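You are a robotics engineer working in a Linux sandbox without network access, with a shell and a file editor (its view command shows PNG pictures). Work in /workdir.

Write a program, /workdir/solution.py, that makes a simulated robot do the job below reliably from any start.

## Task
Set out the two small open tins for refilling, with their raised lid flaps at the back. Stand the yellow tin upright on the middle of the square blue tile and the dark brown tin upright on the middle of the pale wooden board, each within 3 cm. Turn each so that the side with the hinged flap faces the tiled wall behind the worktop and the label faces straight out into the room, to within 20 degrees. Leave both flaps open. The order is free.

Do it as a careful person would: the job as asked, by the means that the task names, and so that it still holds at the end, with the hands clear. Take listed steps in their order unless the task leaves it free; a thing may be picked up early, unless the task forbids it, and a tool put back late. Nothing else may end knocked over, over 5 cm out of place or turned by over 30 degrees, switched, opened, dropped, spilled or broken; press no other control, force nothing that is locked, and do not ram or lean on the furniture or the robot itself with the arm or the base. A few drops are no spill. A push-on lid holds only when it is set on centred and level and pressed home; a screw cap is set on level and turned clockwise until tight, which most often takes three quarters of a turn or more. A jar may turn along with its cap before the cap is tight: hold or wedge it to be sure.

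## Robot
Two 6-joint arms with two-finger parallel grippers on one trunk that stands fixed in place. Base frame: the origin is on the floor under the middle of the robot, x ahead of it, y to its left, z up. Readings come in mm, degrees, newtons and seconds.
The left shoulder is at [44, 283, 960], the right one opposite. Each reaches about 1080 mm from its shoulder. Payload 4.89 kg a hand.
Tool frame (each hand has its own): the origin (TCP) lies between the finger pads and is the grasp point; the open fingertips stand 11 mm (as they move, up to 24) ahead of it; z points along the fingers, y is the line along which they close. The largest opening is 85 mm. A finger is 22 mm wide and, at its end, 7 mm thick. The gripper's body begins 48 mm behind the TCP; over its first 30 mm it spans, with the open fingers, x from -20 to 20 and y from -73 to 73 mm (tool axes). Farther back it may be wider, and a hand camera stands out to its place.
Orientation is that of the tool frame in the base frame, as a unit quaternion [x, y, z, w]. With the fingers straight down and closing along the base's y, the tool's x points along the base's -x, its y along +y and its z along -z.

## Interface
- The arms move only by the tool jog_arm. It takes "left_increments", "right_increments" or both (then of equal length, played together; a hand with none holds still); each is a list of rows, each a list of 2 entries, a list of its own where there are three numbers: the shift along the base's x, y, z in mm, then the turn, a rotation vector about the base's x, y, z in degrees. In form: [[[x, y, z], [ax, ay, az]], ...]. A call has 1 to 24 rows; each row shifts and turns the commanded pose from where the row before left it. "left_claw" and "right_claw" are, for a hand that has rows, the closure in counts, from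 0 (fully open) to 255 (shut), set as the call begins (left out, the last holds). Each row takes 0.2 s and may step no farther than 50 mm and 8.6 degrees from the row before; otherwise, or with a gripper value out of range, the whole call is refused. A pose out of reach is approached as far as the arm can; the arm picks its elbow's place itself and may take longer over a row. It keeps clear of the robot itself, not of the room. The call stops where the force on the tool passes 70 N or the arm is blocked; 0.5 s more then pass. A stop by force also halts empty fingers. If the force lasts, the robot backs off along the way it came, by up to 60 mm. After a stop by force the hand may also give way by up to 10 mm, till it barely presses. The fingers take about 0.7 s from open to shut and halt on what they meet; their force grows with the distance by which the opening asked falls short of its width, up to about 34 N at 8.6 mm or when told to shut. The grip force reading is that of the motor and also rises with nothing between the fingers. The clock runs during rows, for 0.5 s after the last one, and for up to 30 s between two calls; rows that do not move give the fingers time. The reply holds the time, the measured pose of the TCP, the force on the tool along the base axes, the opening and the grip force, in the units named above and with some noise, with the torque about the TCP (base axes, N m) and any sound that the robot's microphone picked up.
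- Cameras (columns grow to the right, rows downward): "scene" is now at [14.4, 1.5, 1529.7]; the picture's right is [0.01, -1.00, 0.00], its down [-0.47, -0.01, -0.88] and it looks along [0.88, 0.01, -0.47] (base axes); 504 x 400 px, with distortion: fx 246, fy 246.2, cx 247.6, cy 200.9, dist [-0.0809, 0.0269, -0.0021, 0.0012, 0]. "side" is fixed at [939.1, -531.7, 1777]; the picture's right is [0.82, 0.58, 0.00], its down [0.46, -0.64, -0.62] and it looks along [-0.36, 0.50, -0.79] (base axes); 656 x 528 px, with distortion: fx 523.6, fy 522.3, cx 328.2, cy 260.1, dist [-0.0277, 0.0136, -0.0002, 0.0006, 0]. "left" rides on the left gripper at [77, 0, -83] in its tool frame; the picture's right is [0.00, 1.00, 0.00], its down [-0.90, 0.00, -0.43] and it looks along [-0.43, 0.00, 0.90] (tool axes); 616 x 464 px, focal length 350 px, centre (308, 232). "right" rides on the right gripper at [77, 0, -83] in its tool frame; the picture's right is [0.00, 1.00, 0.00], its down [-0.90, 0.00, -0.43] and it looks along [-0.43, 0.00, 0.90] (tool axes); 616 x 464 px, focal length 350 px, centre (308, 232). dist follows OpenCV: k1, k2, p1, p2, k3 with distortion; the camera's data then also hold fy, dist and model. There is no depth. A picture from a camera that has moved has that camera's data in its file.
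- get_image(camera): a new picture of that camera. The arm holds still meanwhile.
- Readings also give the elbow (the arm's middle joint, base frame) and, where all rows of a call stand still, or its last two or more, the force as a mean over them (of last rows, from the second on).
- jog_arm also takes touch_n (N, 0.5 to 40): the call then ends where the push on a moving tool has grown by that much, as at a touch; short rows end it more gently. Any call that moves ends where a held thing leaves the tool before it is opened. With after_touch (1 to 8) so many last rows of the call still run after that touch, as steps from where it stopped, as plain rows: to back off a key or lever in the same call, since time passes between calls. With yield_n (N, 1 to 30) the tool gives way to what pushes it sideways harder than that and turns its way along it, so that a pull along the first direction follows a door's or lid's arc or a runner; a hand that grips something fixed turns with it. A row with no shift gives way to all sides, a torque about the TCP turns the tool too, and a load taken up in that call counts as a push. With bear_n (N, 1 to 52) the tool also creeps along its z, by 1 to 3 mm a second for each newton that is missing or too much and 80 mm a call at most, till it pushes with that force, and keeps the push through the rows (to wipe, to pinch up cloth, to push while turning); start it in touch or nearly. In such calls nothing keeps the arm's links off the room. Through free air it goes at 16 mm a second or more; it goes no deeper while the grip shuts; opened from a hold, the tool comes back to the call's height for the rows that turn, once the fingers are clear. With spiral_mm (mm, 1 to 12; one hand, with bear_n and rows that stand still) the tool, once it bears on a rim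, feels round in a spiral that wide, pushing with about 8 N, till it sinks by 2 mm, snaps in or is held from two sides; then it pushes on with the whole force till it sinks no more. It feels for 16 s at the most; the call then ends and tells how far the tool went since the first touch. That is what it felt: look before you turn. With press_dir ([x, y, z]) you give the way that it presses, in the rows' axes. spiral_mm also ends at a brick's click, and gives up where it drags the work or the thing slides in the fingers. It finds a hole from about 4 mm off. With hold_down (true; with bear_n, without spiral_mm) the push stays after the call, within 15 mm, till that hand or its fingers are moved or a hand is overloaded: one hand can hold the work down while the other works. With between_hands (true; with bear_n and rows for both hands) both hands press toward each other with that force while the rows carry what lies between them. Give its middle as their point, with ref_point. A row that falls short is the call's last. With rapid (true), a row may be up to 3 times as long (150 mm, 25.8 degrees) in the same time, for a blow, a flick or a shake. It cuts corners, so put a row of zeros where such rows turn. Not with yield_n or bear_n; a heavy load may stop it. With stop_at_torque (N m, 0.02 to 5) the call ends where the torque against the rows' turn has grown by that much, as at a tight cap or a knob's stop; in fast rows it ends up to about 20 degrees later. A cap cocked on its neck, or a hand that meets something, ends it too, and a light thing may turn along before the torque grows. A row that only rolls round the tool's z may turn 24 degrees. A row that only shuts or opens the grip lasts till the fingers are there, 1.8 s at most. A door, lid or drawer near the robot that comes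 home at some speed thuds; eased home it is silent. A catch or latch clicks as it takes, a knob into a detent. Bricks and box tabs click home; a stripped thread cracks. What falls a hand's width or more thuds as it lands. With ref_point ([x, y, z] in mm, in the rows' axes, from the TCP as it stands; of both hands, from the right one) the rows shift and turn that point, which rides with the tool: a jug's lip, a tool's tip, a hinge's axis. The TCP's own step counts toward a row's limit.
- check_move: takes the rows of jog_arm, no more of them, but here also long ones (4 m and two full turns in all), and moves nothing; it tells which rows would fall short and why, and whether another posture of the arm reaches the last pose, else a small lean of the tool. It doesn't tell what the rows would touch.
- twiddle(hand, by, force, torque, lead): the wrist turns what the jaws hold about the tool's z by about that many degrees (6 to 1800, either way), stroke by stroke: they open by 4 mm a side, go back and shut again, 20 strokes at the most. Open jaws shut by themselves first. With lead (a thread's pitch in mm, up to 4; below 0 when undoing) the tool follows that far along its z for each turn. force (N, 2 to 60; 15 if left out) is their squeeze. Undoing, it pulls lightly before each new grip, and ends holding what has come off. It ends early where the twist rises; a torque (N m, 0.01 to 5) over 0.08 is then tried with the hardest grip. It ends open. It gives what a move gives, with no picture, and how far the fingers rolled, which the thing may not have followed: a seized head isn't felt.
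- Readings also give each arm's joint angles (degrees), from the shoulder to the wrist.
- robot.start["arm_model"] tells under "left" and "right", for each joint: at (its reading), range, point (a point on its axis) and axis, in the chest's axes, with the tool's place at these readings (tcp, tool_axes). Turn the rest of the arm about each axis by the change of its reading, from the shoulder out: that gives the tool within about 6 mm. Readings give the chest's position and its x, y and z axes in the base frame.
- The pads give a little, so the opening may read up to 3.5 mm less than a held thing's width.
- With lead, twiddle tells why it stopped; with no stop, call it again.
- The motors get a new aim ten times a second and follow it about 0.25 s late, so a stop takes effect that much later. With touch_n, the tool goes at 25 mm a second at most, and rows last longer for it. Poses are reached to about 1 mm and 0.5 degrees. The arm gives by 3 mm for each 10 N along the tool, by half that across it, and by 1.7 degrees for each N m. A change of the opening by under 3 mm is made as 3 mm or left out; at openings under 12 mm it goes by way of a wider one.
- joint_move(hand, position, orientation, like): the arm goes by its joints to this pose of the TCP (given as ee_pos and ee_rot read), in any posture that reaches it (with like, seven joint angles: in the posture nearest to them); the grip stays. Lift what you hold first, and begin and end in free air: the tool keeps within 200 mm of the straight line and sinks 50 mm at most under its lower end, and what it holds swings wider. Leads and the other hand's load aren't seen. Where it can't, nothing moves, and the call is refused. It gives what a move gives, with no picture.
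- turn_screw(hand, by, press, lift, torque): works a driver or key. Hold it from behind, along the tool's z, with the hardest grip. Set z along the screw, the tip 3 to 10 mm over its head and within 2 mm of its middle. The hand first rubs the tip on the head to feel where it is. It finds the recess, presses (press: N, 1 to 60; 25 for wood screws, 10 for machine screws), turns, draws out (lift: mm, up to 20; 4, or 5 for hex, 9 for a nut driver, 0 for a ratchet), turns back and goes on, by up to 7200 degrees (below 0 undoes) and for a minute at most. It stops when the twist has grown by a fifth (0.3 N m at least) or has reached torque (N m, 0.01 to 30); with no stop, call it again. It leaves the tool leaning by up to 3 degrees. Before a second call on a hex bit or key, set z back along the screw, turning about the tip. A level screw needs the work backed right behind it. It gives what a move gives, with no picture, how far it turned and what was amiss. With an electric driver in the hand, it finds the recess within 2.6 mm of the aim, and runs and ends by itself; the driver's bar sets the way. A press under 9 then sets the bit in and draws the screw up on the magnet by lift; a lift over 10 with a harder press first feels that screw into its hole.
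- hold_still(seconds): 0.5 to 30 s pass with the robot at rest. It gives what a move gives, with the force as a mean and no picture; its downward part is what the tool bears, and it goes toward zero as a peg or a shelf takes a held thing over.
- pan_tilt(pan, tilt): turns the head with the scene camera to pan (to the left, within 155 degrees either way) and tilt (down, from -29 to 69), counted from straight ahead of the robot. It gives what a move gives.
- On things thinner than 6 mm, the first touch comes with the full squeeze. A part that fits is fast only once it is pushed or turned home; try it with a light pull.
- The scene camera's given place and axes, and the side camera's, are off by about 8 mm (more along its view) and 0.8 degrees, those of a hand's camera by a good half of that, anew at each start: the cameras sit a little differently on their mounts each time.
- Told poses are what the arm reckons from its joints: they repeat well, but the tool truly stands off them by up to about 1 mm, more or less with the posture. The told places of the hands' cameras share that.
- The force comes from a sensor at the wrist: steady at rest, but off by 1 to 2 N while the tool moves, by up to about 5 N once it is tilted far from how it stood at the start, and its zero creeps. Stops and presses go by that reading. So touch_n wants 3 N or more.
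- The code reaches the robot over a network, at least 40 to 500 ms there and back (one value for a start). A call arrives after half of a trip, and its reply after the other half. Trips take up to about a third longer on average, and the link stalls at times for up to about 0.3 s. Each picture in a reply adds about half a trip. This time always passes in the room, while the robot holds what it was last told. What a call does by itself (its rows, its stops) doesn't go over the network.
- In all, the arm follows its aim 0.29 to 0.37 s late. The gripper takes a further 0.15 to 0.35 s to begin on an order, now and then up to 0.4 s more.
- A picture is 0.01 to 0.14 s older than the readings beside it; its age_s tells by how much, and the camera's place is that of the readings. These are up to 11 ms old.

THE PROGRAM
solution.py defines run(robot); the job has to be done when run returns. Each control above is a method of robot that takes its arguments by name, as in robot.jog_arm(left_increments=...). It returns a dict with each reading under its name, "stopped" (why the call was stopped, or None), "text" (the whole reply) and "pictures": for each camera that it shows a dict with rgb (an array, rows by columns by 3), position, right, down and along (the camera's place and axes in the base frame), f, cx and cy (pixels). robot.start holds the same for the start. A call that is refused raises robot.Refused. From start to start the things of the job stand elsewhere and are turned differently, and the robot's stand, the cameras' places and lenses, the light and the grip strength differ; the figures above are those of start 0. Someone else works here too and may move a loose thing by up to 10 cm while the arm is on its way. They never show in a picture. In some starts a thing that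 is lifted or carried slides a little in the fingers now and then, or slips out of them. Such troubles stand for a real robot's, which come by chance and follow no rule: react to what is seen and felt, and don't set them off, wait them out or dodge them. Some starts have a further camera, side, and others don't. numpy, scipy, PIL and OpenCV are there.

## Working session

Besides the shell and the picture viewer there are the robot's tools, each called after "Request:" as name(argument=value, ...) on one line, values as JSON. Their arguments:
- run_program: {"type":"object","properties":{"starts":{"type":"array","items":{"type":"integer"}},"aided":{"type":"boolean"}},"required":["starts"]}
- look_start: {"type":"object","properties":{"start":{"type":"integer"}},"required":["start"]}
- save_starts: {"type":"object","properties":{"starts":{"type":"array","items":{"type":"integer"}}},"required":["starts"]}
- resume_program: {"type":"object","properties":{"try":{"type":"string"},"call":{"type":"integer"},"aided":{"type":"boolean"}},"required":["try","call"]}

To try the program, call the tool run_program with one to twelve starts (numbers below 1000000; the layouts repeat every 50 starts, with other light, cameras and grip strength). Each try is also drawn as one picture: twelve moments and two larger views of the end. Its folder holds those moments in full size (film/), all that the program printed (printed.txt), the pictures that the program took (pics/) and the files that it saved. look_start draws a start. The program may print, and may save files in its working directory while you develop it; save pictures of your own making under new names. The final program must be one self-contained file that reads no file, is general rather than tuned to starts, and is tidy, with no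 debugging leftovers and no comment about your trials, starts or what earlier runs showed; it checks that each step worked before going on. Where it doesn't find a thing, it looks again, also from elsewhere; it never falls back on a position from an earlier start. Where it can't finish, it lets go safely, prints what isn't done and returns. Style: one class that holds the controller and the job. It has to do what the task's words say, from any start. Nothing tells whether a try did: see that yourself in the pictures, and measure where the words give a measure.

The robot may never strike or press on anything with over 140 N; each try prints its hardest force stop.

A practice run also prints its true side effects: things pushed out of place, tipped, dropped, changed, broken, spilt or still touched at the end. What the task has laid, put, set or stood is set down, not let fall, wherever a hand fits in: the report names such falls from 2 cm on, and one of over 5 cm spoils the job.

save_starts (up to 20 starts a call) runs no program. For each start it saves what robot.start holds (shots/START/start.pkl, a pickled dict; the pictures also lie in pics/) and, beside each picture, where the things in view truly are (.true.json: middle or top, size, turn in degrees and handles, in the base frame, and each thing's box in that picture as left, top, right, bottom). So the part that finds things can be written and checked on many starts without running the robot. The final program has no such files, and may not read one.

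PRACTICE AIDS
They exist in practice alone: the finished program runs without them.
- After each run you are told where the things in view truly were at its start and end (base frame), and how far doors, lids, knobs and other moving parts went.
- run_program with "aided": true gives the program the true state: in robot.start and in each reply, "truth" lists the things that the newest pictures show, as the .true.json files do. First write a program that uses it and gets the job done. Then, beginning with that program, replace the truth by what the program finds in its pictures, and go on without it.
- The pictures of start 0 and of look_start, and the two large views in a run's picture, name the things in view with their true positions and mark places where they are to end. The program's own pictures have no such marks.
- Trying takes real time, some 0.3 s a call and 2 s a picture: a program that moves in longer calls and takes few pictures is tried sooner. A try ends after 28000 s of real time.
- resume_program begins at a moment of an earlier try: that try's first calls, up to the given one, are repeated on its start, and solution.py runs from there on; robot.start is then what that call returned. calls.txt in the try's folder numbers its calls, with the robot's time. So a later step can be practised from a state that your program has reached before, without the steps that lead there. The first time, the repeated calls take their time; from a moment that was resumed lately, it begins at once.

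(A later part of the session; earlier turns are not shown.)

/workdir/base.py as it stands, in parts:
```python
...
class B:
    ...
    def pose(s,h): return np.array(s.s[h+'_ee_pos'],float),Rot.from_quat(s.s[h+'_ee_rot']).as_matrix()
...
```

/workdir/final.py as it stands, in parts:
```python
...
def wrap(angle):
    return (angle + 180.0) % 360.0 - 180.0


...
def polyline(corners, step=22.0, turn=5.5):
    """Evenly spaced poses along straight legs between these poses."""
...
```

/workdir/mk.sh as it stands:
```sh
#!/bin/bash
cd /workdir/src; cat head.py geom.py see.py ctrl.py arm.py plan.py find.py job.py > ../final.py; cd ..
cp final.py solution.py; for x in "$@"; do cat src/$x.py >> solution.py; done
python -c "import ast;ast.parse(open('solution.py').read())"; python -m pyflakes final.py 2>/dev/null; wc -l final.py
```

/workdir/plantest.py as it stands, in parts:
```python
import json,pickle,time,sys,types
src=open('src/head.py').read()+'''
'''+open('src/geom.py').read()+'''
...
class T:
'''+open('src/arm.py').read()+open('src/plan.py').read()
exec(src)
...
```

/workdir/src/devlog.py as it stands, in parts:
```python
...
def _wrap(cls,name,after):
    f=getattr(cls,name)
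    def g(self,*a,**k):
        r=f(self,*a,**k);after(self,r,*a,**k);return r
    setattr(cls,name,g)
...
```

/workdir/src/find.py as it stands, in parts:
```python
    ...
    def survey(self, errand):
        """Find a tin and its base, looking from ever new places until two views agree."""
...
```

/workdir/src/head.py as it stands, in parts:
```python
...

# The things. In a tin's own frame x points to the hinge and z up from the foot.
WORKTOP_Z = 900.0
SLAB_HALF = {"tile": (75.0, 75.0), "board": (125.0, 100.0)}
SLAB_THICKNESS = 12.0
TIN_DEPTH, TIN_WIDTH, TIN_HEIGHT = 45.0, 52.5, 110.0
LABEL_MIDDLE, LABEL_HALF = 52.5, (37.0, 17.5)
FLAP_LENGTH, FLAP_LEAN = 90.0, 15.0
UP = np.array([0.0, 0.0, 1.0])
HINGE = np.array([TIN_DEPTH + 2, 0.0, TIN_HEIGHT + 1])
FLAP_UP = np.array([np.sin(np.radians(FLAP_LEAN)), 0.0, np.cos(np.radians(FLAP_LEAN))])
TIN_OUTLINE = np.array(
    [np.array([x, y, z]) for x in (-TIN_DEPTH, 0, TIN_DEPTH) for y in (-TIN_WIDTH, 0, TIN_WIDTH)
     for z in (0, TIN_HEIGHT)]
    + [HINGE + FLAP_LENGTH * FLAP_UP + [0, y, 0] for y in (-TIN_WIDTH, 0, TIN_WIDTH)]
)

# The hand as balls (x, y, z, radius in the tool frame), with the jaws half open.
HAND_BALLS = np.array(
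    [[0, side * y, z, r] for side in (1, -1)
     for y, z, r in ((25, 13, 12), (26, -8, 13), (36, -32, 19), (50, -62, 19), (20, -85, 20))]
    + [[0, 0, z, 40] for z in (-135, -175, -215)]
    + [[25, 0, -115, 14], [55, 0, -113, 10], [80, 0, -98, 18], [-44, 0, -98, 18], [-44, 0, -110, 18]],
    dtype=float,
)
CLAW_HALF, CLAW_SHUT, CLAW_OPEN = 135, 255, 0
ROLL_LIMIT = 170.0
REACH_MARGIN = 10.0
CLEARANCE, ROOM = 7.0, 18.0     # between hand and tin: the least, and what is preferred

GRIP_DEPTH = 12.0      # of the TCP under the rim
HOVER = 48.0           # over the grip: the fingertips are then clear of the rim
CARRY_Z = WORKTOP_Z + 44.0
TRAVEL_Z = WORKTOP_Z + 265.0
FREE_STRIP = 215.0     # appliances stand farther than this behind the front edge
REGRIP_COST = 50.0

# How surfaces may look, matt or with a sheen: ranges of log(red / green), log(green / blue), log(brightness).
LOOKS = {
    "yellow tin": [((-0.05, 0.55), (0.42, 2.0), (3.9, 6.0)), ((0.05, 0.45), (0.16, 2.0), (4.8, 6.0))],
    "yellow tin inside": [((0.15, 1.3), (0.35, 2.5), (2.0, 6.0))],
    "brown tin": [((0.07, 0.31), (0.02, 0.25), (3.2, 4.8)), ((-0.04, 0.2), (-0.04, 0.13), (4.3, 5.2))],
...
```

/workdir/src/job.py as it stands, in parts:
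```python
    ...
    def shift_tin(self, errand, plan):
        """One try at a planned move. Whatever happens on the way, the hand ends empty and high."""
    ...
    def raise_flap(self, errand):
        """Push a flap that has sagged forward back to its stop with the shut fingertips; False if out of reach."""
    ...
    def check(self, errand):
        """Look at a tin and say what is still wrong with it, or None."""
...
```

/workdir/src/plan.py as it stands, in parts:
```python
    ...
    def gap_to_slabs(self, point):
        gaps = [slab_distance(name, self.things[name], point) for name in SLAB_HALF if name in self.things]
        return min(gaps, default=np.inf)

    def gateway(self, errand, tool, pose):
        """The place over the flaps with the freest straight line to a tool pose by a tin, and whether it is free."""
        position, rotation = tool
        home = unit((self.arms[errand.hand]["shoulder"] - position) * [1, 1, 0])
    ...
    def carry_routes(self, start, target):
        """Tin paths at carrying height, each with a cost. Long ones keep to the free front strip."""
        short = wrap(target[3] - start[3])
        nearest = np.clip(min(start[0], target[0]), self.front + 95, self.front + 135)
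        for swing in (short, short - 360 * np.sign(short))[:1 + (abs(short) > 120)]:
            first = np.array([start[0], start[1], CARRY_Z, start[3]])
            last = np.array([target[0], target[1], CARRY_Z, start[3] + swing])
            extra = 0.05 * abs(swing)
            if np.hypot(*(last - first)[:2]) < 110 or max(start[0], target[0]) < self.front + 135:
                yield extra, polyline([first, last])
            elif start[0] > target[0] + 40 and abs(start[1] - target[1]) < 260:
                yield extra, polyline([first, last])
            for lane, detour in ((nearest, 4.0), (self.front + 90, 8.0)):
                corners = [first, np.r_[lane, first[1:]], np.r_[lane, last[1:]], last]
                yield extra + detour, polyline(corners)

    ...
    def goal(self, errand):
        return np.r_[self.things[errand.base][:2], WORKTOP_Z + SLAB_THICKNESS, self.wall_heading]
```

```bash
cd /workdir && cat src/find.py src/job.py src/devlog.py
```

```text
    # ------------------------------------------------------------ finding things

    def look(self, hand, scale=1.0, at_lookout=False):
        picture = self.robot.get_image(camera=hand)["pictures"][hand]
        if at_lookout:
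            self.casts[hand] = colour_cast(picture)
        fingers = finger_hulls(self.tool(hand), self.state[hand + "_grip_width"])
        return hide(make_view(picture, self.casts[hand], scale), fingers)

    def go_near(self, hand, pose, bearing):
        """Aim the hand's camera at a pose from close by, well above flaps and appliances."""
        turn = turn_about("z", bearing)
        position = np.r_[pose[:2], WORKTOP_Z + 360] - 130 * turn[:, 0]
        position[:2] = np.clip(position[:2], [500, -650], [self.front + FREE_STRIP, 650])
        return self.move(hand, (position, turn @ turn_about("y", 160.0)))

    def search_grid(self, view, step, z, headings):
        return pose_grid(self.front + np.arange(20, 480, step), view.position[1] + np.arange(-450, 450, step),
                         z, headings)

    def find_front_edge(self, view):
        """The wall runs along the worktop's front edge, which also bounds the search for things."""
        shape = edge_shape(20)
        grid = pose_grid(np.arange(480.0, 850.0, 4.0), 0.7 * view.position[1], WORKTOP_Z, np.arange(-15, 16, 1.5))
        fit = locate([view], shape, [shape], grid)
        if fit.score > 0.5:
            self.front, self.wall_heading = fit.pose[0], fit.pose[3]
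        return self.front is not None

    def find_tin(self, name, views, grid):
        return locate(views, tin_shape(name, 38), [tin_shape(name, 22, lean) for lean in LEANS], grid)

    def find_base(self, errand, views, tin):
        hulls = [place(pose, TIN_OUTLINE) for pose in [tin] + self.other_tins(errand)]
        period = 180.0 if np.ptp(SLAB_HALF[errand.base]) else 90.0
        grid = self.search_grid(views[0], 12.0, WORKTOP_Z, np.arange(0, period, 7.5))
        return locate([hide(view, hulls) for view in views], slab_shape(errand.base, 30),
                      [slab_shape(errand.base, 12)], grid, period)

    def survey(self, errand):
        """Find a tin and its base, looking from ever new places until two views agree."""
        hand = errand.hand
        for shift in LOOKOUT_SHIFTS:
            self.go_to_lookout(hand, shift)
            views = [self.look(hand, at_lookout=True)]
            if not self.find_front_edge(views[0]):
                continue
            grid = self.search_grid(views[0], 14.0, WORKTOP_Z + SLAB_THICKNESS / 2, np.arange(-180, 180, 12.0))
            tin = self.find_tin(errand.tin, views, grid)
            for bearing in (0, 35, -35):
                self.go_near(hand, tin.pose, bearing)
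                views.append(self.look(hand))
                tin = self.find_tin(errand.tin, views[-2:], grid)
                if not is_sure(tin) or tin.weakest < 0.35:
                    continue
                base = self.find_base(errand, [views[0], views[-1]], tin.pose)
                if is_sure(base):
                    self.things[errand.base] = base.pose
                    tin.pose[2] = WORKTOP_Z + (SLAB_THICKNESS if self.gap_to_slabs(tin.pose) == 0 else 0.0)
                    tin = self.find_tin(errand.tin, views[-2:], tin.pose[None])
                    self.things[errand.tin], self.leans[errand.tin] = tin.pose, tin.lean
                    return True
        return False

    def spot(self, errand, guess):
        """Look for the tin from just above it; True if it is seen, and its pose is then noted."""
        near = np.arange(-112.0, 113.0, 7.0)
        grid = guess + pose_grid(near, near, 0.0, np.arange(-24, 25, 6.0))
        rough, fine = (tin_shape(errand.tin, spacing, self.leans[errand.tin]) for spacing in (22, 12))
        fit = locate([self.look(errand.hand, scale=0.5)], rough, [fine], grid)
        self.things[errand.tin] = fit.pose if fit.score > 0.35 else guess
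        return fit.score > 0.35

    # ------------------------------------------------------------ handling a tin

    def approach(self, errand, plan):
        """Hover over the grip; the plan fitted to where the tin is seen from there, or None if it has moved."""
        hand, start = errand.hand, self.things[errand.tin]
        hover = tool_at(start, plan.grip, HOVER)
        if not (self.move(hand, self.gateway(errand, hover, start)[0], **{hand + "_claw": CLAW_HALF})
                and self.move(hand, hover, 25) and self.spot(errand, start)):
            return None
        offset = self.things[errand.tin] - start
        distance = np.linalg.norm(offset[:2])
        if distance > 22 or abs(offset[3]) > 12:
            return None
        # A small offset is the camera's error, which the target shares.
        shared = offset * [1, 1, 0, 0] * (distance < 13)
        return plan._replace(route=plan.route + np.linspace(offset, shared, len(plan.route)),
                             target=plan.target + shared)

    def pick_up(self, errand, plan):
        """Pinch the tin and lift it to carrying height; True if it then hangs in the fingers."""
        hand, start = errand.hand, self.things[errand.tin]
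        pinch = tool_at(start, plan.grip)
        self.move(hand, tool_at(start, plan.grip, HOVER), 15)
        self.move(hand, pinch, 10, touch_n=5)
        if np.linalg.norm(self.tool(hand)[0] - pinch[0]) > 8:
            return False
        tare = self.load(hand)
        self.set_jaws(hand, CLAW_SHUT)
        return (self.holds(hand) and self.move(hand, tool_at(plan.route[0], plan.grip), 12)
                and self.load(hand) - tare > TIN_WEIGHT / 2 and self.holds(hand))

    def let_go(self, hand):
        """Lower what the hand holds until it stands, and part the fingers."""
        if self.holds(hand):
            position, rotation = self.tool(hand)
            self.move(hand, (position - (CARRY_Z - WORKTOP_Z + 8) * UP, rotation), 5, touch_n=4)
        self.set_jaws(hand, CLAW_HALF)

    def withdraw(self, errand, grip):
        """Draw the empty hand out of the tin, see where that stands, and rise past its flap."""
        hand = errand.hand
        position, rotation = self.tool(hand)
        turn = rotation @ grip.rotation.T
        guess = np.r_[position - turn @ grip.position, np.degrees(np.arctan2(turn[1, 0], turn[0, 0]))]
        depth = WORKTOP_Z + HOVER - guess[2]
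        guess[2] = WORKTOP_Z + (SLAB_THICKNESS if self.gap_to_slabs(guess) == 0 else 0.0)
        rise = depth + guess[2] - WORKTOP_Z
        if rise > 5:
            self.move(hand, (position + rise * turn @ grip.out, rotation), 15)
        self.spot(errand, guess)
        self.move(hand, self.gateway(errand, self.tool(hand), self.things[errand.tin])[0], 25)

    def shift_tin(self, errand, plan):
        """One try at a planned move. Whatever happens on the way, the hand ends empty and high."""
        hand = errand.hand
        fitted = self.approach(errand, plan)
        if fitted is None:
            print(f"The {errand.tin} is no longer where it was seen; looking again.")
            self.move(hand, self.gateway(errand, self.tool(hand), self.things[errand.tin])[0], 25)
            return
        if not (self.pick_up(errand, fitted) and self.follow(hand, tool_at(fitted.route, fitted.grip))
                and self.holds(hand)):
            print(f"The {errand.tin} did not stay in the fingers; looking again.")
        self.let_go(hand)
        self.withdraw(errand, fitted.grip)

    def raise_flap(self, errand):
        """Push a flap that has sagged forward back to its stop with the shut fingertips; False if out of reach."""
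        hand, pose = errand.hand, self.things[errand.tin]
        sagged, raised = (HINGE + FLAP_LENGTH * turn_about("y", lean)[:, 2]
                          for lean in (self.leans[errand.tin], FLAP_LEAN))
        before, behind = sagged - [42, 0, 18], raised - [17, 0, 18]
        tips = place(pose, np.array([before + 90 * UP, before, behind, behind - [15, 0, 0], behind + [-15, 0, 70]]))
        for tilt in (0, 15, 30, 45):
            rotation = turn_about("y", 180.0 - tilt)
            stroke = tips - FINGERTIP * rotation[:, 2]
            if self.reach(hand, (stroke, rotation))[0].min() >= REACH_MARGIN:
                self.move(hand, (stroke[0], rotation), **{hand + "_claw": CLAW_SHUT})
                for position, step in zip(stroke[1:], (20, 5, 10, 20)):
                    self.move(hand, (position, rotation), step)
                return True
        return False

    # ------------------------------------------------------------ the job

    def check(self, errand):
        """Look at a tin and say what is still wrong with it, or None."""
        if not self.survey(errand):
            return "it or its place was not found"
        offset = self.things[errand.tin] - self.goal(errand)
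        distance, turn = np.linalg.norm(offset[:2]), abs(wrap(offset[3]))
        if distance > NEAR_ENOUGH or turn > SQUARE_ENOUGH:
            return f"it stands {distance:.0f} mm from the middle and is turned by {turn:.0f} degrees"
        return "its flap has sagged" if self.leans[errand.tin] < 0 else None

    def improve(self, errand):
        """Check a tin and make one try at what is wrong; False if there is nothing to do, or no way."""
        self.faults[errand] = self.check(errand)
        if self.faults[errand] is None or self.tries[errand] == MOST_TRIES or "found" in self.faults[errand]:
            return False
        self.tries[errand] += 1
        if self.leans[errand.tin] < 0 and self.raise_flap(errand):
            return True
        plan = self.plan(errand)
        if plan is not None:
            self.shift_tin(errand, plan)
        return plan is not None

    def do_job(self):
        """Work on the tins in turn until both have been looked at, one after the other, with nothing left to do."""
        errand, other = ERRANDS
        self.go_to_lookout(errand.hand)
        self.survey(other)
        self.go_to_lookout(other.hand)
        idle = 0
        while idle < len(ERRANDS):
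            if self.improve(errand):
                idle = 0
            else:
                self.go_to_lookout(errand.hand)
                errand, other, idle = other, errand, idle + 1

    def run(self):
        try:
            self.do_job()
        except self.robot.Refused as refusal:
            print(f"A call was refused: {refusal}")
            for errand in ERRANDS:
                self.let_go(errand.hand)
                position, rotation = self.tool(errand.hand)
                self.move(errand.hand, (np.r_[position[:2], max(position[2], TRAVEL_Z)], rotation), 20)
        for errand, fault in self.faults.items():
            print(f"Not done: the {errand.tin} on the {errand.base}; {fault}." if fault
                  else f"Done: the {errand.tin} stands on the {errand.base}.")


def run(robot):
    TinSetter(robot).run()


# ---- development logging
import pickle,builtins,time
LOG=[];OUT=open('dev.txt','w');_p=builtins.print
def print(*a): _p(*a);_p(*a,file=OUT,flush=True)
def dev(*a): _p(*a,file=OUT,flush=True)
np.set_printoptions(precision=2,suppress=True,linewidth=200)
def _wrap(cls,name,after):
    f=getattr(cls,name)
    def g(self,*a,**k):
        r=f(self,*a,**k);after(self,r,*a,**k);return r
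    setattr(cls,name,g)
_locate=locate
def locate(views,rough,shapes,grid,period=360.):
    f=_locate(views,rough,shapes,grid,period)
    dev('      fit',list(LOOKS)[int(rough.looks[0])],len(views),len(grid),f.pose.round(),f.lean,'s %.2f m %.2f w %.2f'%f[2:]);return f
class Spy:
    def __init__(s,r): s._r=r;s.state=r.start
    def __getattr__(s,n):
        a=getattr(s._r,n)
        if n in('jog_arm','hold_still'):
            def g(**k):
                r=a(**k);s.state=r;h='left' if 'left_increments' in k else 'right' if 'right_increments' in k else s.h;s.h=h
                dev('   ',n,h,len(k.get(h+'_increments',[])),{x:y for x,y in k.items() if 'incr' not in x},'t',r['clock'],r[h+'_ee_pos'],'F',r.get(h+'_mean force',r[h+'_wrist_force']),'w',r[h+'_grip_width'],'STOP '+str(r['stopped']) if r['stopped'] else '',*[v for x,v in r.items() if 'sound' in x or 'hear' in x]);return r
            return g
        if n=='get_image':
            def g(camera):
                r=a(camera=camera);p=dict(r['pictures'][camera]);p.update(cam=camera,truth=r.get('truth'),read={k:v for k,v in s.state.items() if k not in('pictures','truth','arm_model')});LOG.append(p)
                dev('    pic',len(LOG)-1,*[(x['name'][:4],x['centre'],x['yaw'],x['tilt']) for x in r.get('truth') or [] if x['name'] in('kitchen caddy',)]);return r
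            return g
        return a
_wrap(TinSetter,'check',lambda s,r,e:dev('CHECK',e.tin,r,s.things.get(e.tin),s.things.get(e.base),s.leans.get(e.tin)))
_wrap(TinSetter,'plan',lambda s,r,e:dev('PLAN',e.tin,r and (round(r.cost),r.grip.position.round(),r.grip.rotation[:,2],r.target.round())))
for _n in('pick_up','raise_flap'): _wrap(TinSetter,_n,lambda s,r,*a,n=_n:dev(n.upper(),r))
_run=run
def run(robot):
    try: _run(Spy(robot))
    finally: pickle.dump(LOG,open('log.pkl','wb'))
```

```bash
cd /workdir && cp -r src src_v2 && python - <<'E'
import re
h=open('src/head.py').read()
i=h.index('# The things.')
h=h[:i]+'''# The things. In a tin's own frame x points to the hinge and z up from the foot.
WORKTOP_Z = 900.0
FREE_STRIP = 215.0  # appliances stand farther than this behind the worktop's front edge
SLAB_HALF = {"tile": (75.0, 75.0), "board": (125.0, 100.0)}
SLAB_THICKNESS = 12.0
TIN_DEPTH, TIN_WIDTH = 45.0, 52.5  # from the middle to the walls
TIN_HEIGHT = 110.0
TIN_WEIGHT = 2.6  # newtons
LABEL_MIDDLE, LABEL_HALF = 52.5, (37.0, 17.5)
FLAP_LENGTH, FLAP_LEAN = 90.0, 15.0  # the lean is backward from upright, at the flap's stop
UP = np.array([0.0, 0.0, 1.0])
HINGE = np.array([TIN_DEPTH + 2, 0.0, TIN_HEIGHT + 1])
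FLAP_UP = np.array([np.sin(np.radians(FLAP_LEAN)), 0.0, np.cos(np.radians(FLAP_LEAN))])
TIN_OUTLINE = np.array(
    list(product((-TIN_DEPTH, 0, TIN_DEPTH), (-TIN_WIDTH, 0, TIN_WIDTH), (0, TIN_HEIGHT)))
    + [HINGE + FLAP_LENGTH * FLAP_UP + [0, y, 0] for y in (-TIN_WIDTH, 0, TIN_WIDTH)]
)

# The hand as balls (x, y, z, radius in the tool frame), with the jaws half open.
HAND_BALLS = np.array(
    [[0, side * y, z, r] for side in (1, -1)
     for y, z, r in ((25, 13, 12), (26, -8, 13), (36, -32, 19), (50, -62, 19), (20, -85, 20))]
    + [[0, 0, z, 40] for z in (-135, -175, -215)]
    + [[25, 0, -115, 14], [55, 0, -113, 10], [80, 0, -98, 18], [-44, 0, -98, 18], [-44, 0, -110, 18]],
    dtype=float,
)
FINGERTIP = 22.0  # ahead of the TCP, with the jaws shut
CLAW_OPEN, CLAW_HALF, CLAW_SHUT = 0, 135, 255
ROLL_LIMIT, REACH_MARGIN = 170.0, 10.0

# Handling.
CLEARANCE, ROOM = 7.0, 18.0  # between hand and tin: the least, and what is preferred
GRIP_DEPTH = 12.0  # of the TCP under the rim
HOVER = 48.0  # over the grip: the fingertips are then clear of the rim
CARRY_Z = WORKTOP_Z + 44.0  # of the tin's foot: low, so that a tin that slips lands upright
TRAVEL_Z = WORKTOP_Z + 265.0  # of the TCP: over the flaps
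REGRIP_COST = 50.0  # a move that costs more is weighed against two moves
NEAR_ENOUGH, SQUARE_ENOUGH = 15.0, 9.0  # these leave a margin for the cameras' errors
MOST_TRIES = 14  # for each tin

# Seeing. A look holds ranges of log(red / green), log(green / blue) and log(brightness): matt, and with a sheen.
LOOKS = {
    "yellow tin": [((-0.05, 0.55), (0.42, 2.0), (3.9, 6.0)), ((0.05, 0.45), (0.16, 2.0), (4.8, 6.0))],
    "yellow tin inside": [((0.15, 1.3), (0.35, 2.5), (2.0, 6.0))],
    "brown tin": [((0.07, 0.31), (0.02, 0.25), (3.2, 4.8)), ((-0.04, 0.2), (-0.04, 0.13), (4.3, 5.2))],
    "brown tin inside": [((-0.05, 0.7), (-0.1, 0.55), (0.0, 3.3)), ((0.0, 0.33), (-0.02, 0.27), (0.0, 4.6))],
    "label": [((-0.15, 0.18), (-0.12, 0.3), (4.5, 6.0))],
    "tile": [((-1.0, 0.24), (-1.0, 0.0), (3.3, 5.0))],
    "board": [((0.12, 0.36), (0.23, 0.44), (3.8, 5.2))],
    "worktop": [((0.28, 0.85), (0.05, 0.45), (2.7, 4.2))],
    "worktop front": [((0.3, 1.2), (0.2, 1.2), (4.0, 5.6))],
}
LOOK_BLUR = (0.05, 0.05, 0.25)  # how softly those ranges end
FAINT_EDGE = 0.035  # the slope of log colour for each pixel that counts as half an edge
LEANS = (FLAP_LEAN, 7.0, -1.0, -10.0, -20.0, -32.0, -45.0)  # of a flap, as far as they are told apart
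LOOKOUT_SHIFTS = ((0, 0, 0), (-40, 190, 0), (-40, -190, 0), (50, 0, 40))
'''
open('src/head.py','w').write(h)

p=open('src/plan.py').read()
p=p.replace('''        return min(gaps, default=np.inf)
''','''        return min(gaps, default=np.inf)

    def foot_height(self, point):
        return WORKTOP_Z + (SLAB_THICKNESS if self.gap_to_slabs(point) == 0 else 0.0)
''')
p=p.replace('''            if np.hypot(*(last - first)[:2]) < 110 or max(start[0], target[0]) < self.front + 135:
                yield extra, polyline([first, last])
            elif start[0] > target[0] + 40 and abs(start[1] - target[1]) < 260:
                yield extra, polyline([first, last])
''','''            if (np.hypot(*(last - first)[:2]) < 110 or max(start[0], target[0]) < self.front + 135
                    or (start[0] > target[0] + 40 and abs(start[1] - target[1]) < 260)):
                yield extra, polyline([first, last])
''')
open('src/plan.py','w').write(p)

f=open('src/find.py').read()
f=f.replace("tin.pose[2] = WORKTOP_Z + (SLAB_THICKNESS if self.gap_to_slabs(tin.pose) == 0 else 0.0)","tin.pose[2] = self.foot_height(tin.pose)")
open('src/find.py','w').write(f)

j=open('src/job.py').read()
j=j.replace('''        guess = np.r_[position - turn @ grip.position, np.degrees(np.arctan2(turn[1, 0], turn[0, 0]))]
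        depth = WORKTOP_Z + HOVER - guess[2]
        guess[2] = WORKTOP_Z + (SLAB_THICKNESS if self.gap_to_slabs(guess) == 0 else 0.0)
        rise = depth + guess[2] - WORKTOP_Z
''','''        foot = position - turn @ grip.position
        guess = np.r_[foot[:2], self.foot_height(foot), np.degrees(np.arctan2(turn[1, 0], turn[0, 0]))]
        rise = guess[2] + HOVER - foot[2]
''')
j=j.replace('''The {errand.tin} is no longer where it was seen; looking again.''','''The hand did not meet the {errand.tin} where it was seen; looking again.''')
a=j.index('    def check(self'); b=j.index('    def do_job')
j=j[:a]+'''    def misplacement(self, errand):
        """What is wrong with how a tin stands, or None."""
        offset = self.things[errand.tin] - self.goal(errand)
        distance, turn = np.linalg.norm(offset[:2]), abs(wrap(offset[3]))
        if distance > NEAR_ENOUGH or turn > SQUARE_ENOUGH:
            return f"it stands {distance:.0f} mm from the middle and is turned by {turn:.0f} degrees"
        return None

    def improve(self, errand):
        """Look at a tin and make one try at what is wrong; False if there is nothing to do, or no way."""
        if not self.survey(errand):
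            self.faults[errand] = "it or its place was not found"
            return False
        misplaced, sagged = self.misplacement(errand), self.leans[errand.tin] < 0
        self.faults[errand] = misplaced or ("its flap has sagged" if sagged else None)
        if not self.faults[errand] or self.tries[errand] == MOST_TRIES:
            return False
        self.tries[errand] += 1
        if sagged and self.raise_flap(errand):
            return True
        plan = misplaced and self.plan(errand)
        if plan:
            self.shift_tin(errand, plan)
        return bool(plan)

'''+j[b:]
open('src/job.py','w').write(j)
d=open('src/devlog.py').read()
d=d.replace("_wrap(TinSetter,'check',","_wrap(TinSetter,'misplacement',")
open('src/devlog.py','w').write(d)
E
./mk.sh devlog; awk 'length>120' final.py
```

```text
799 final.py
```

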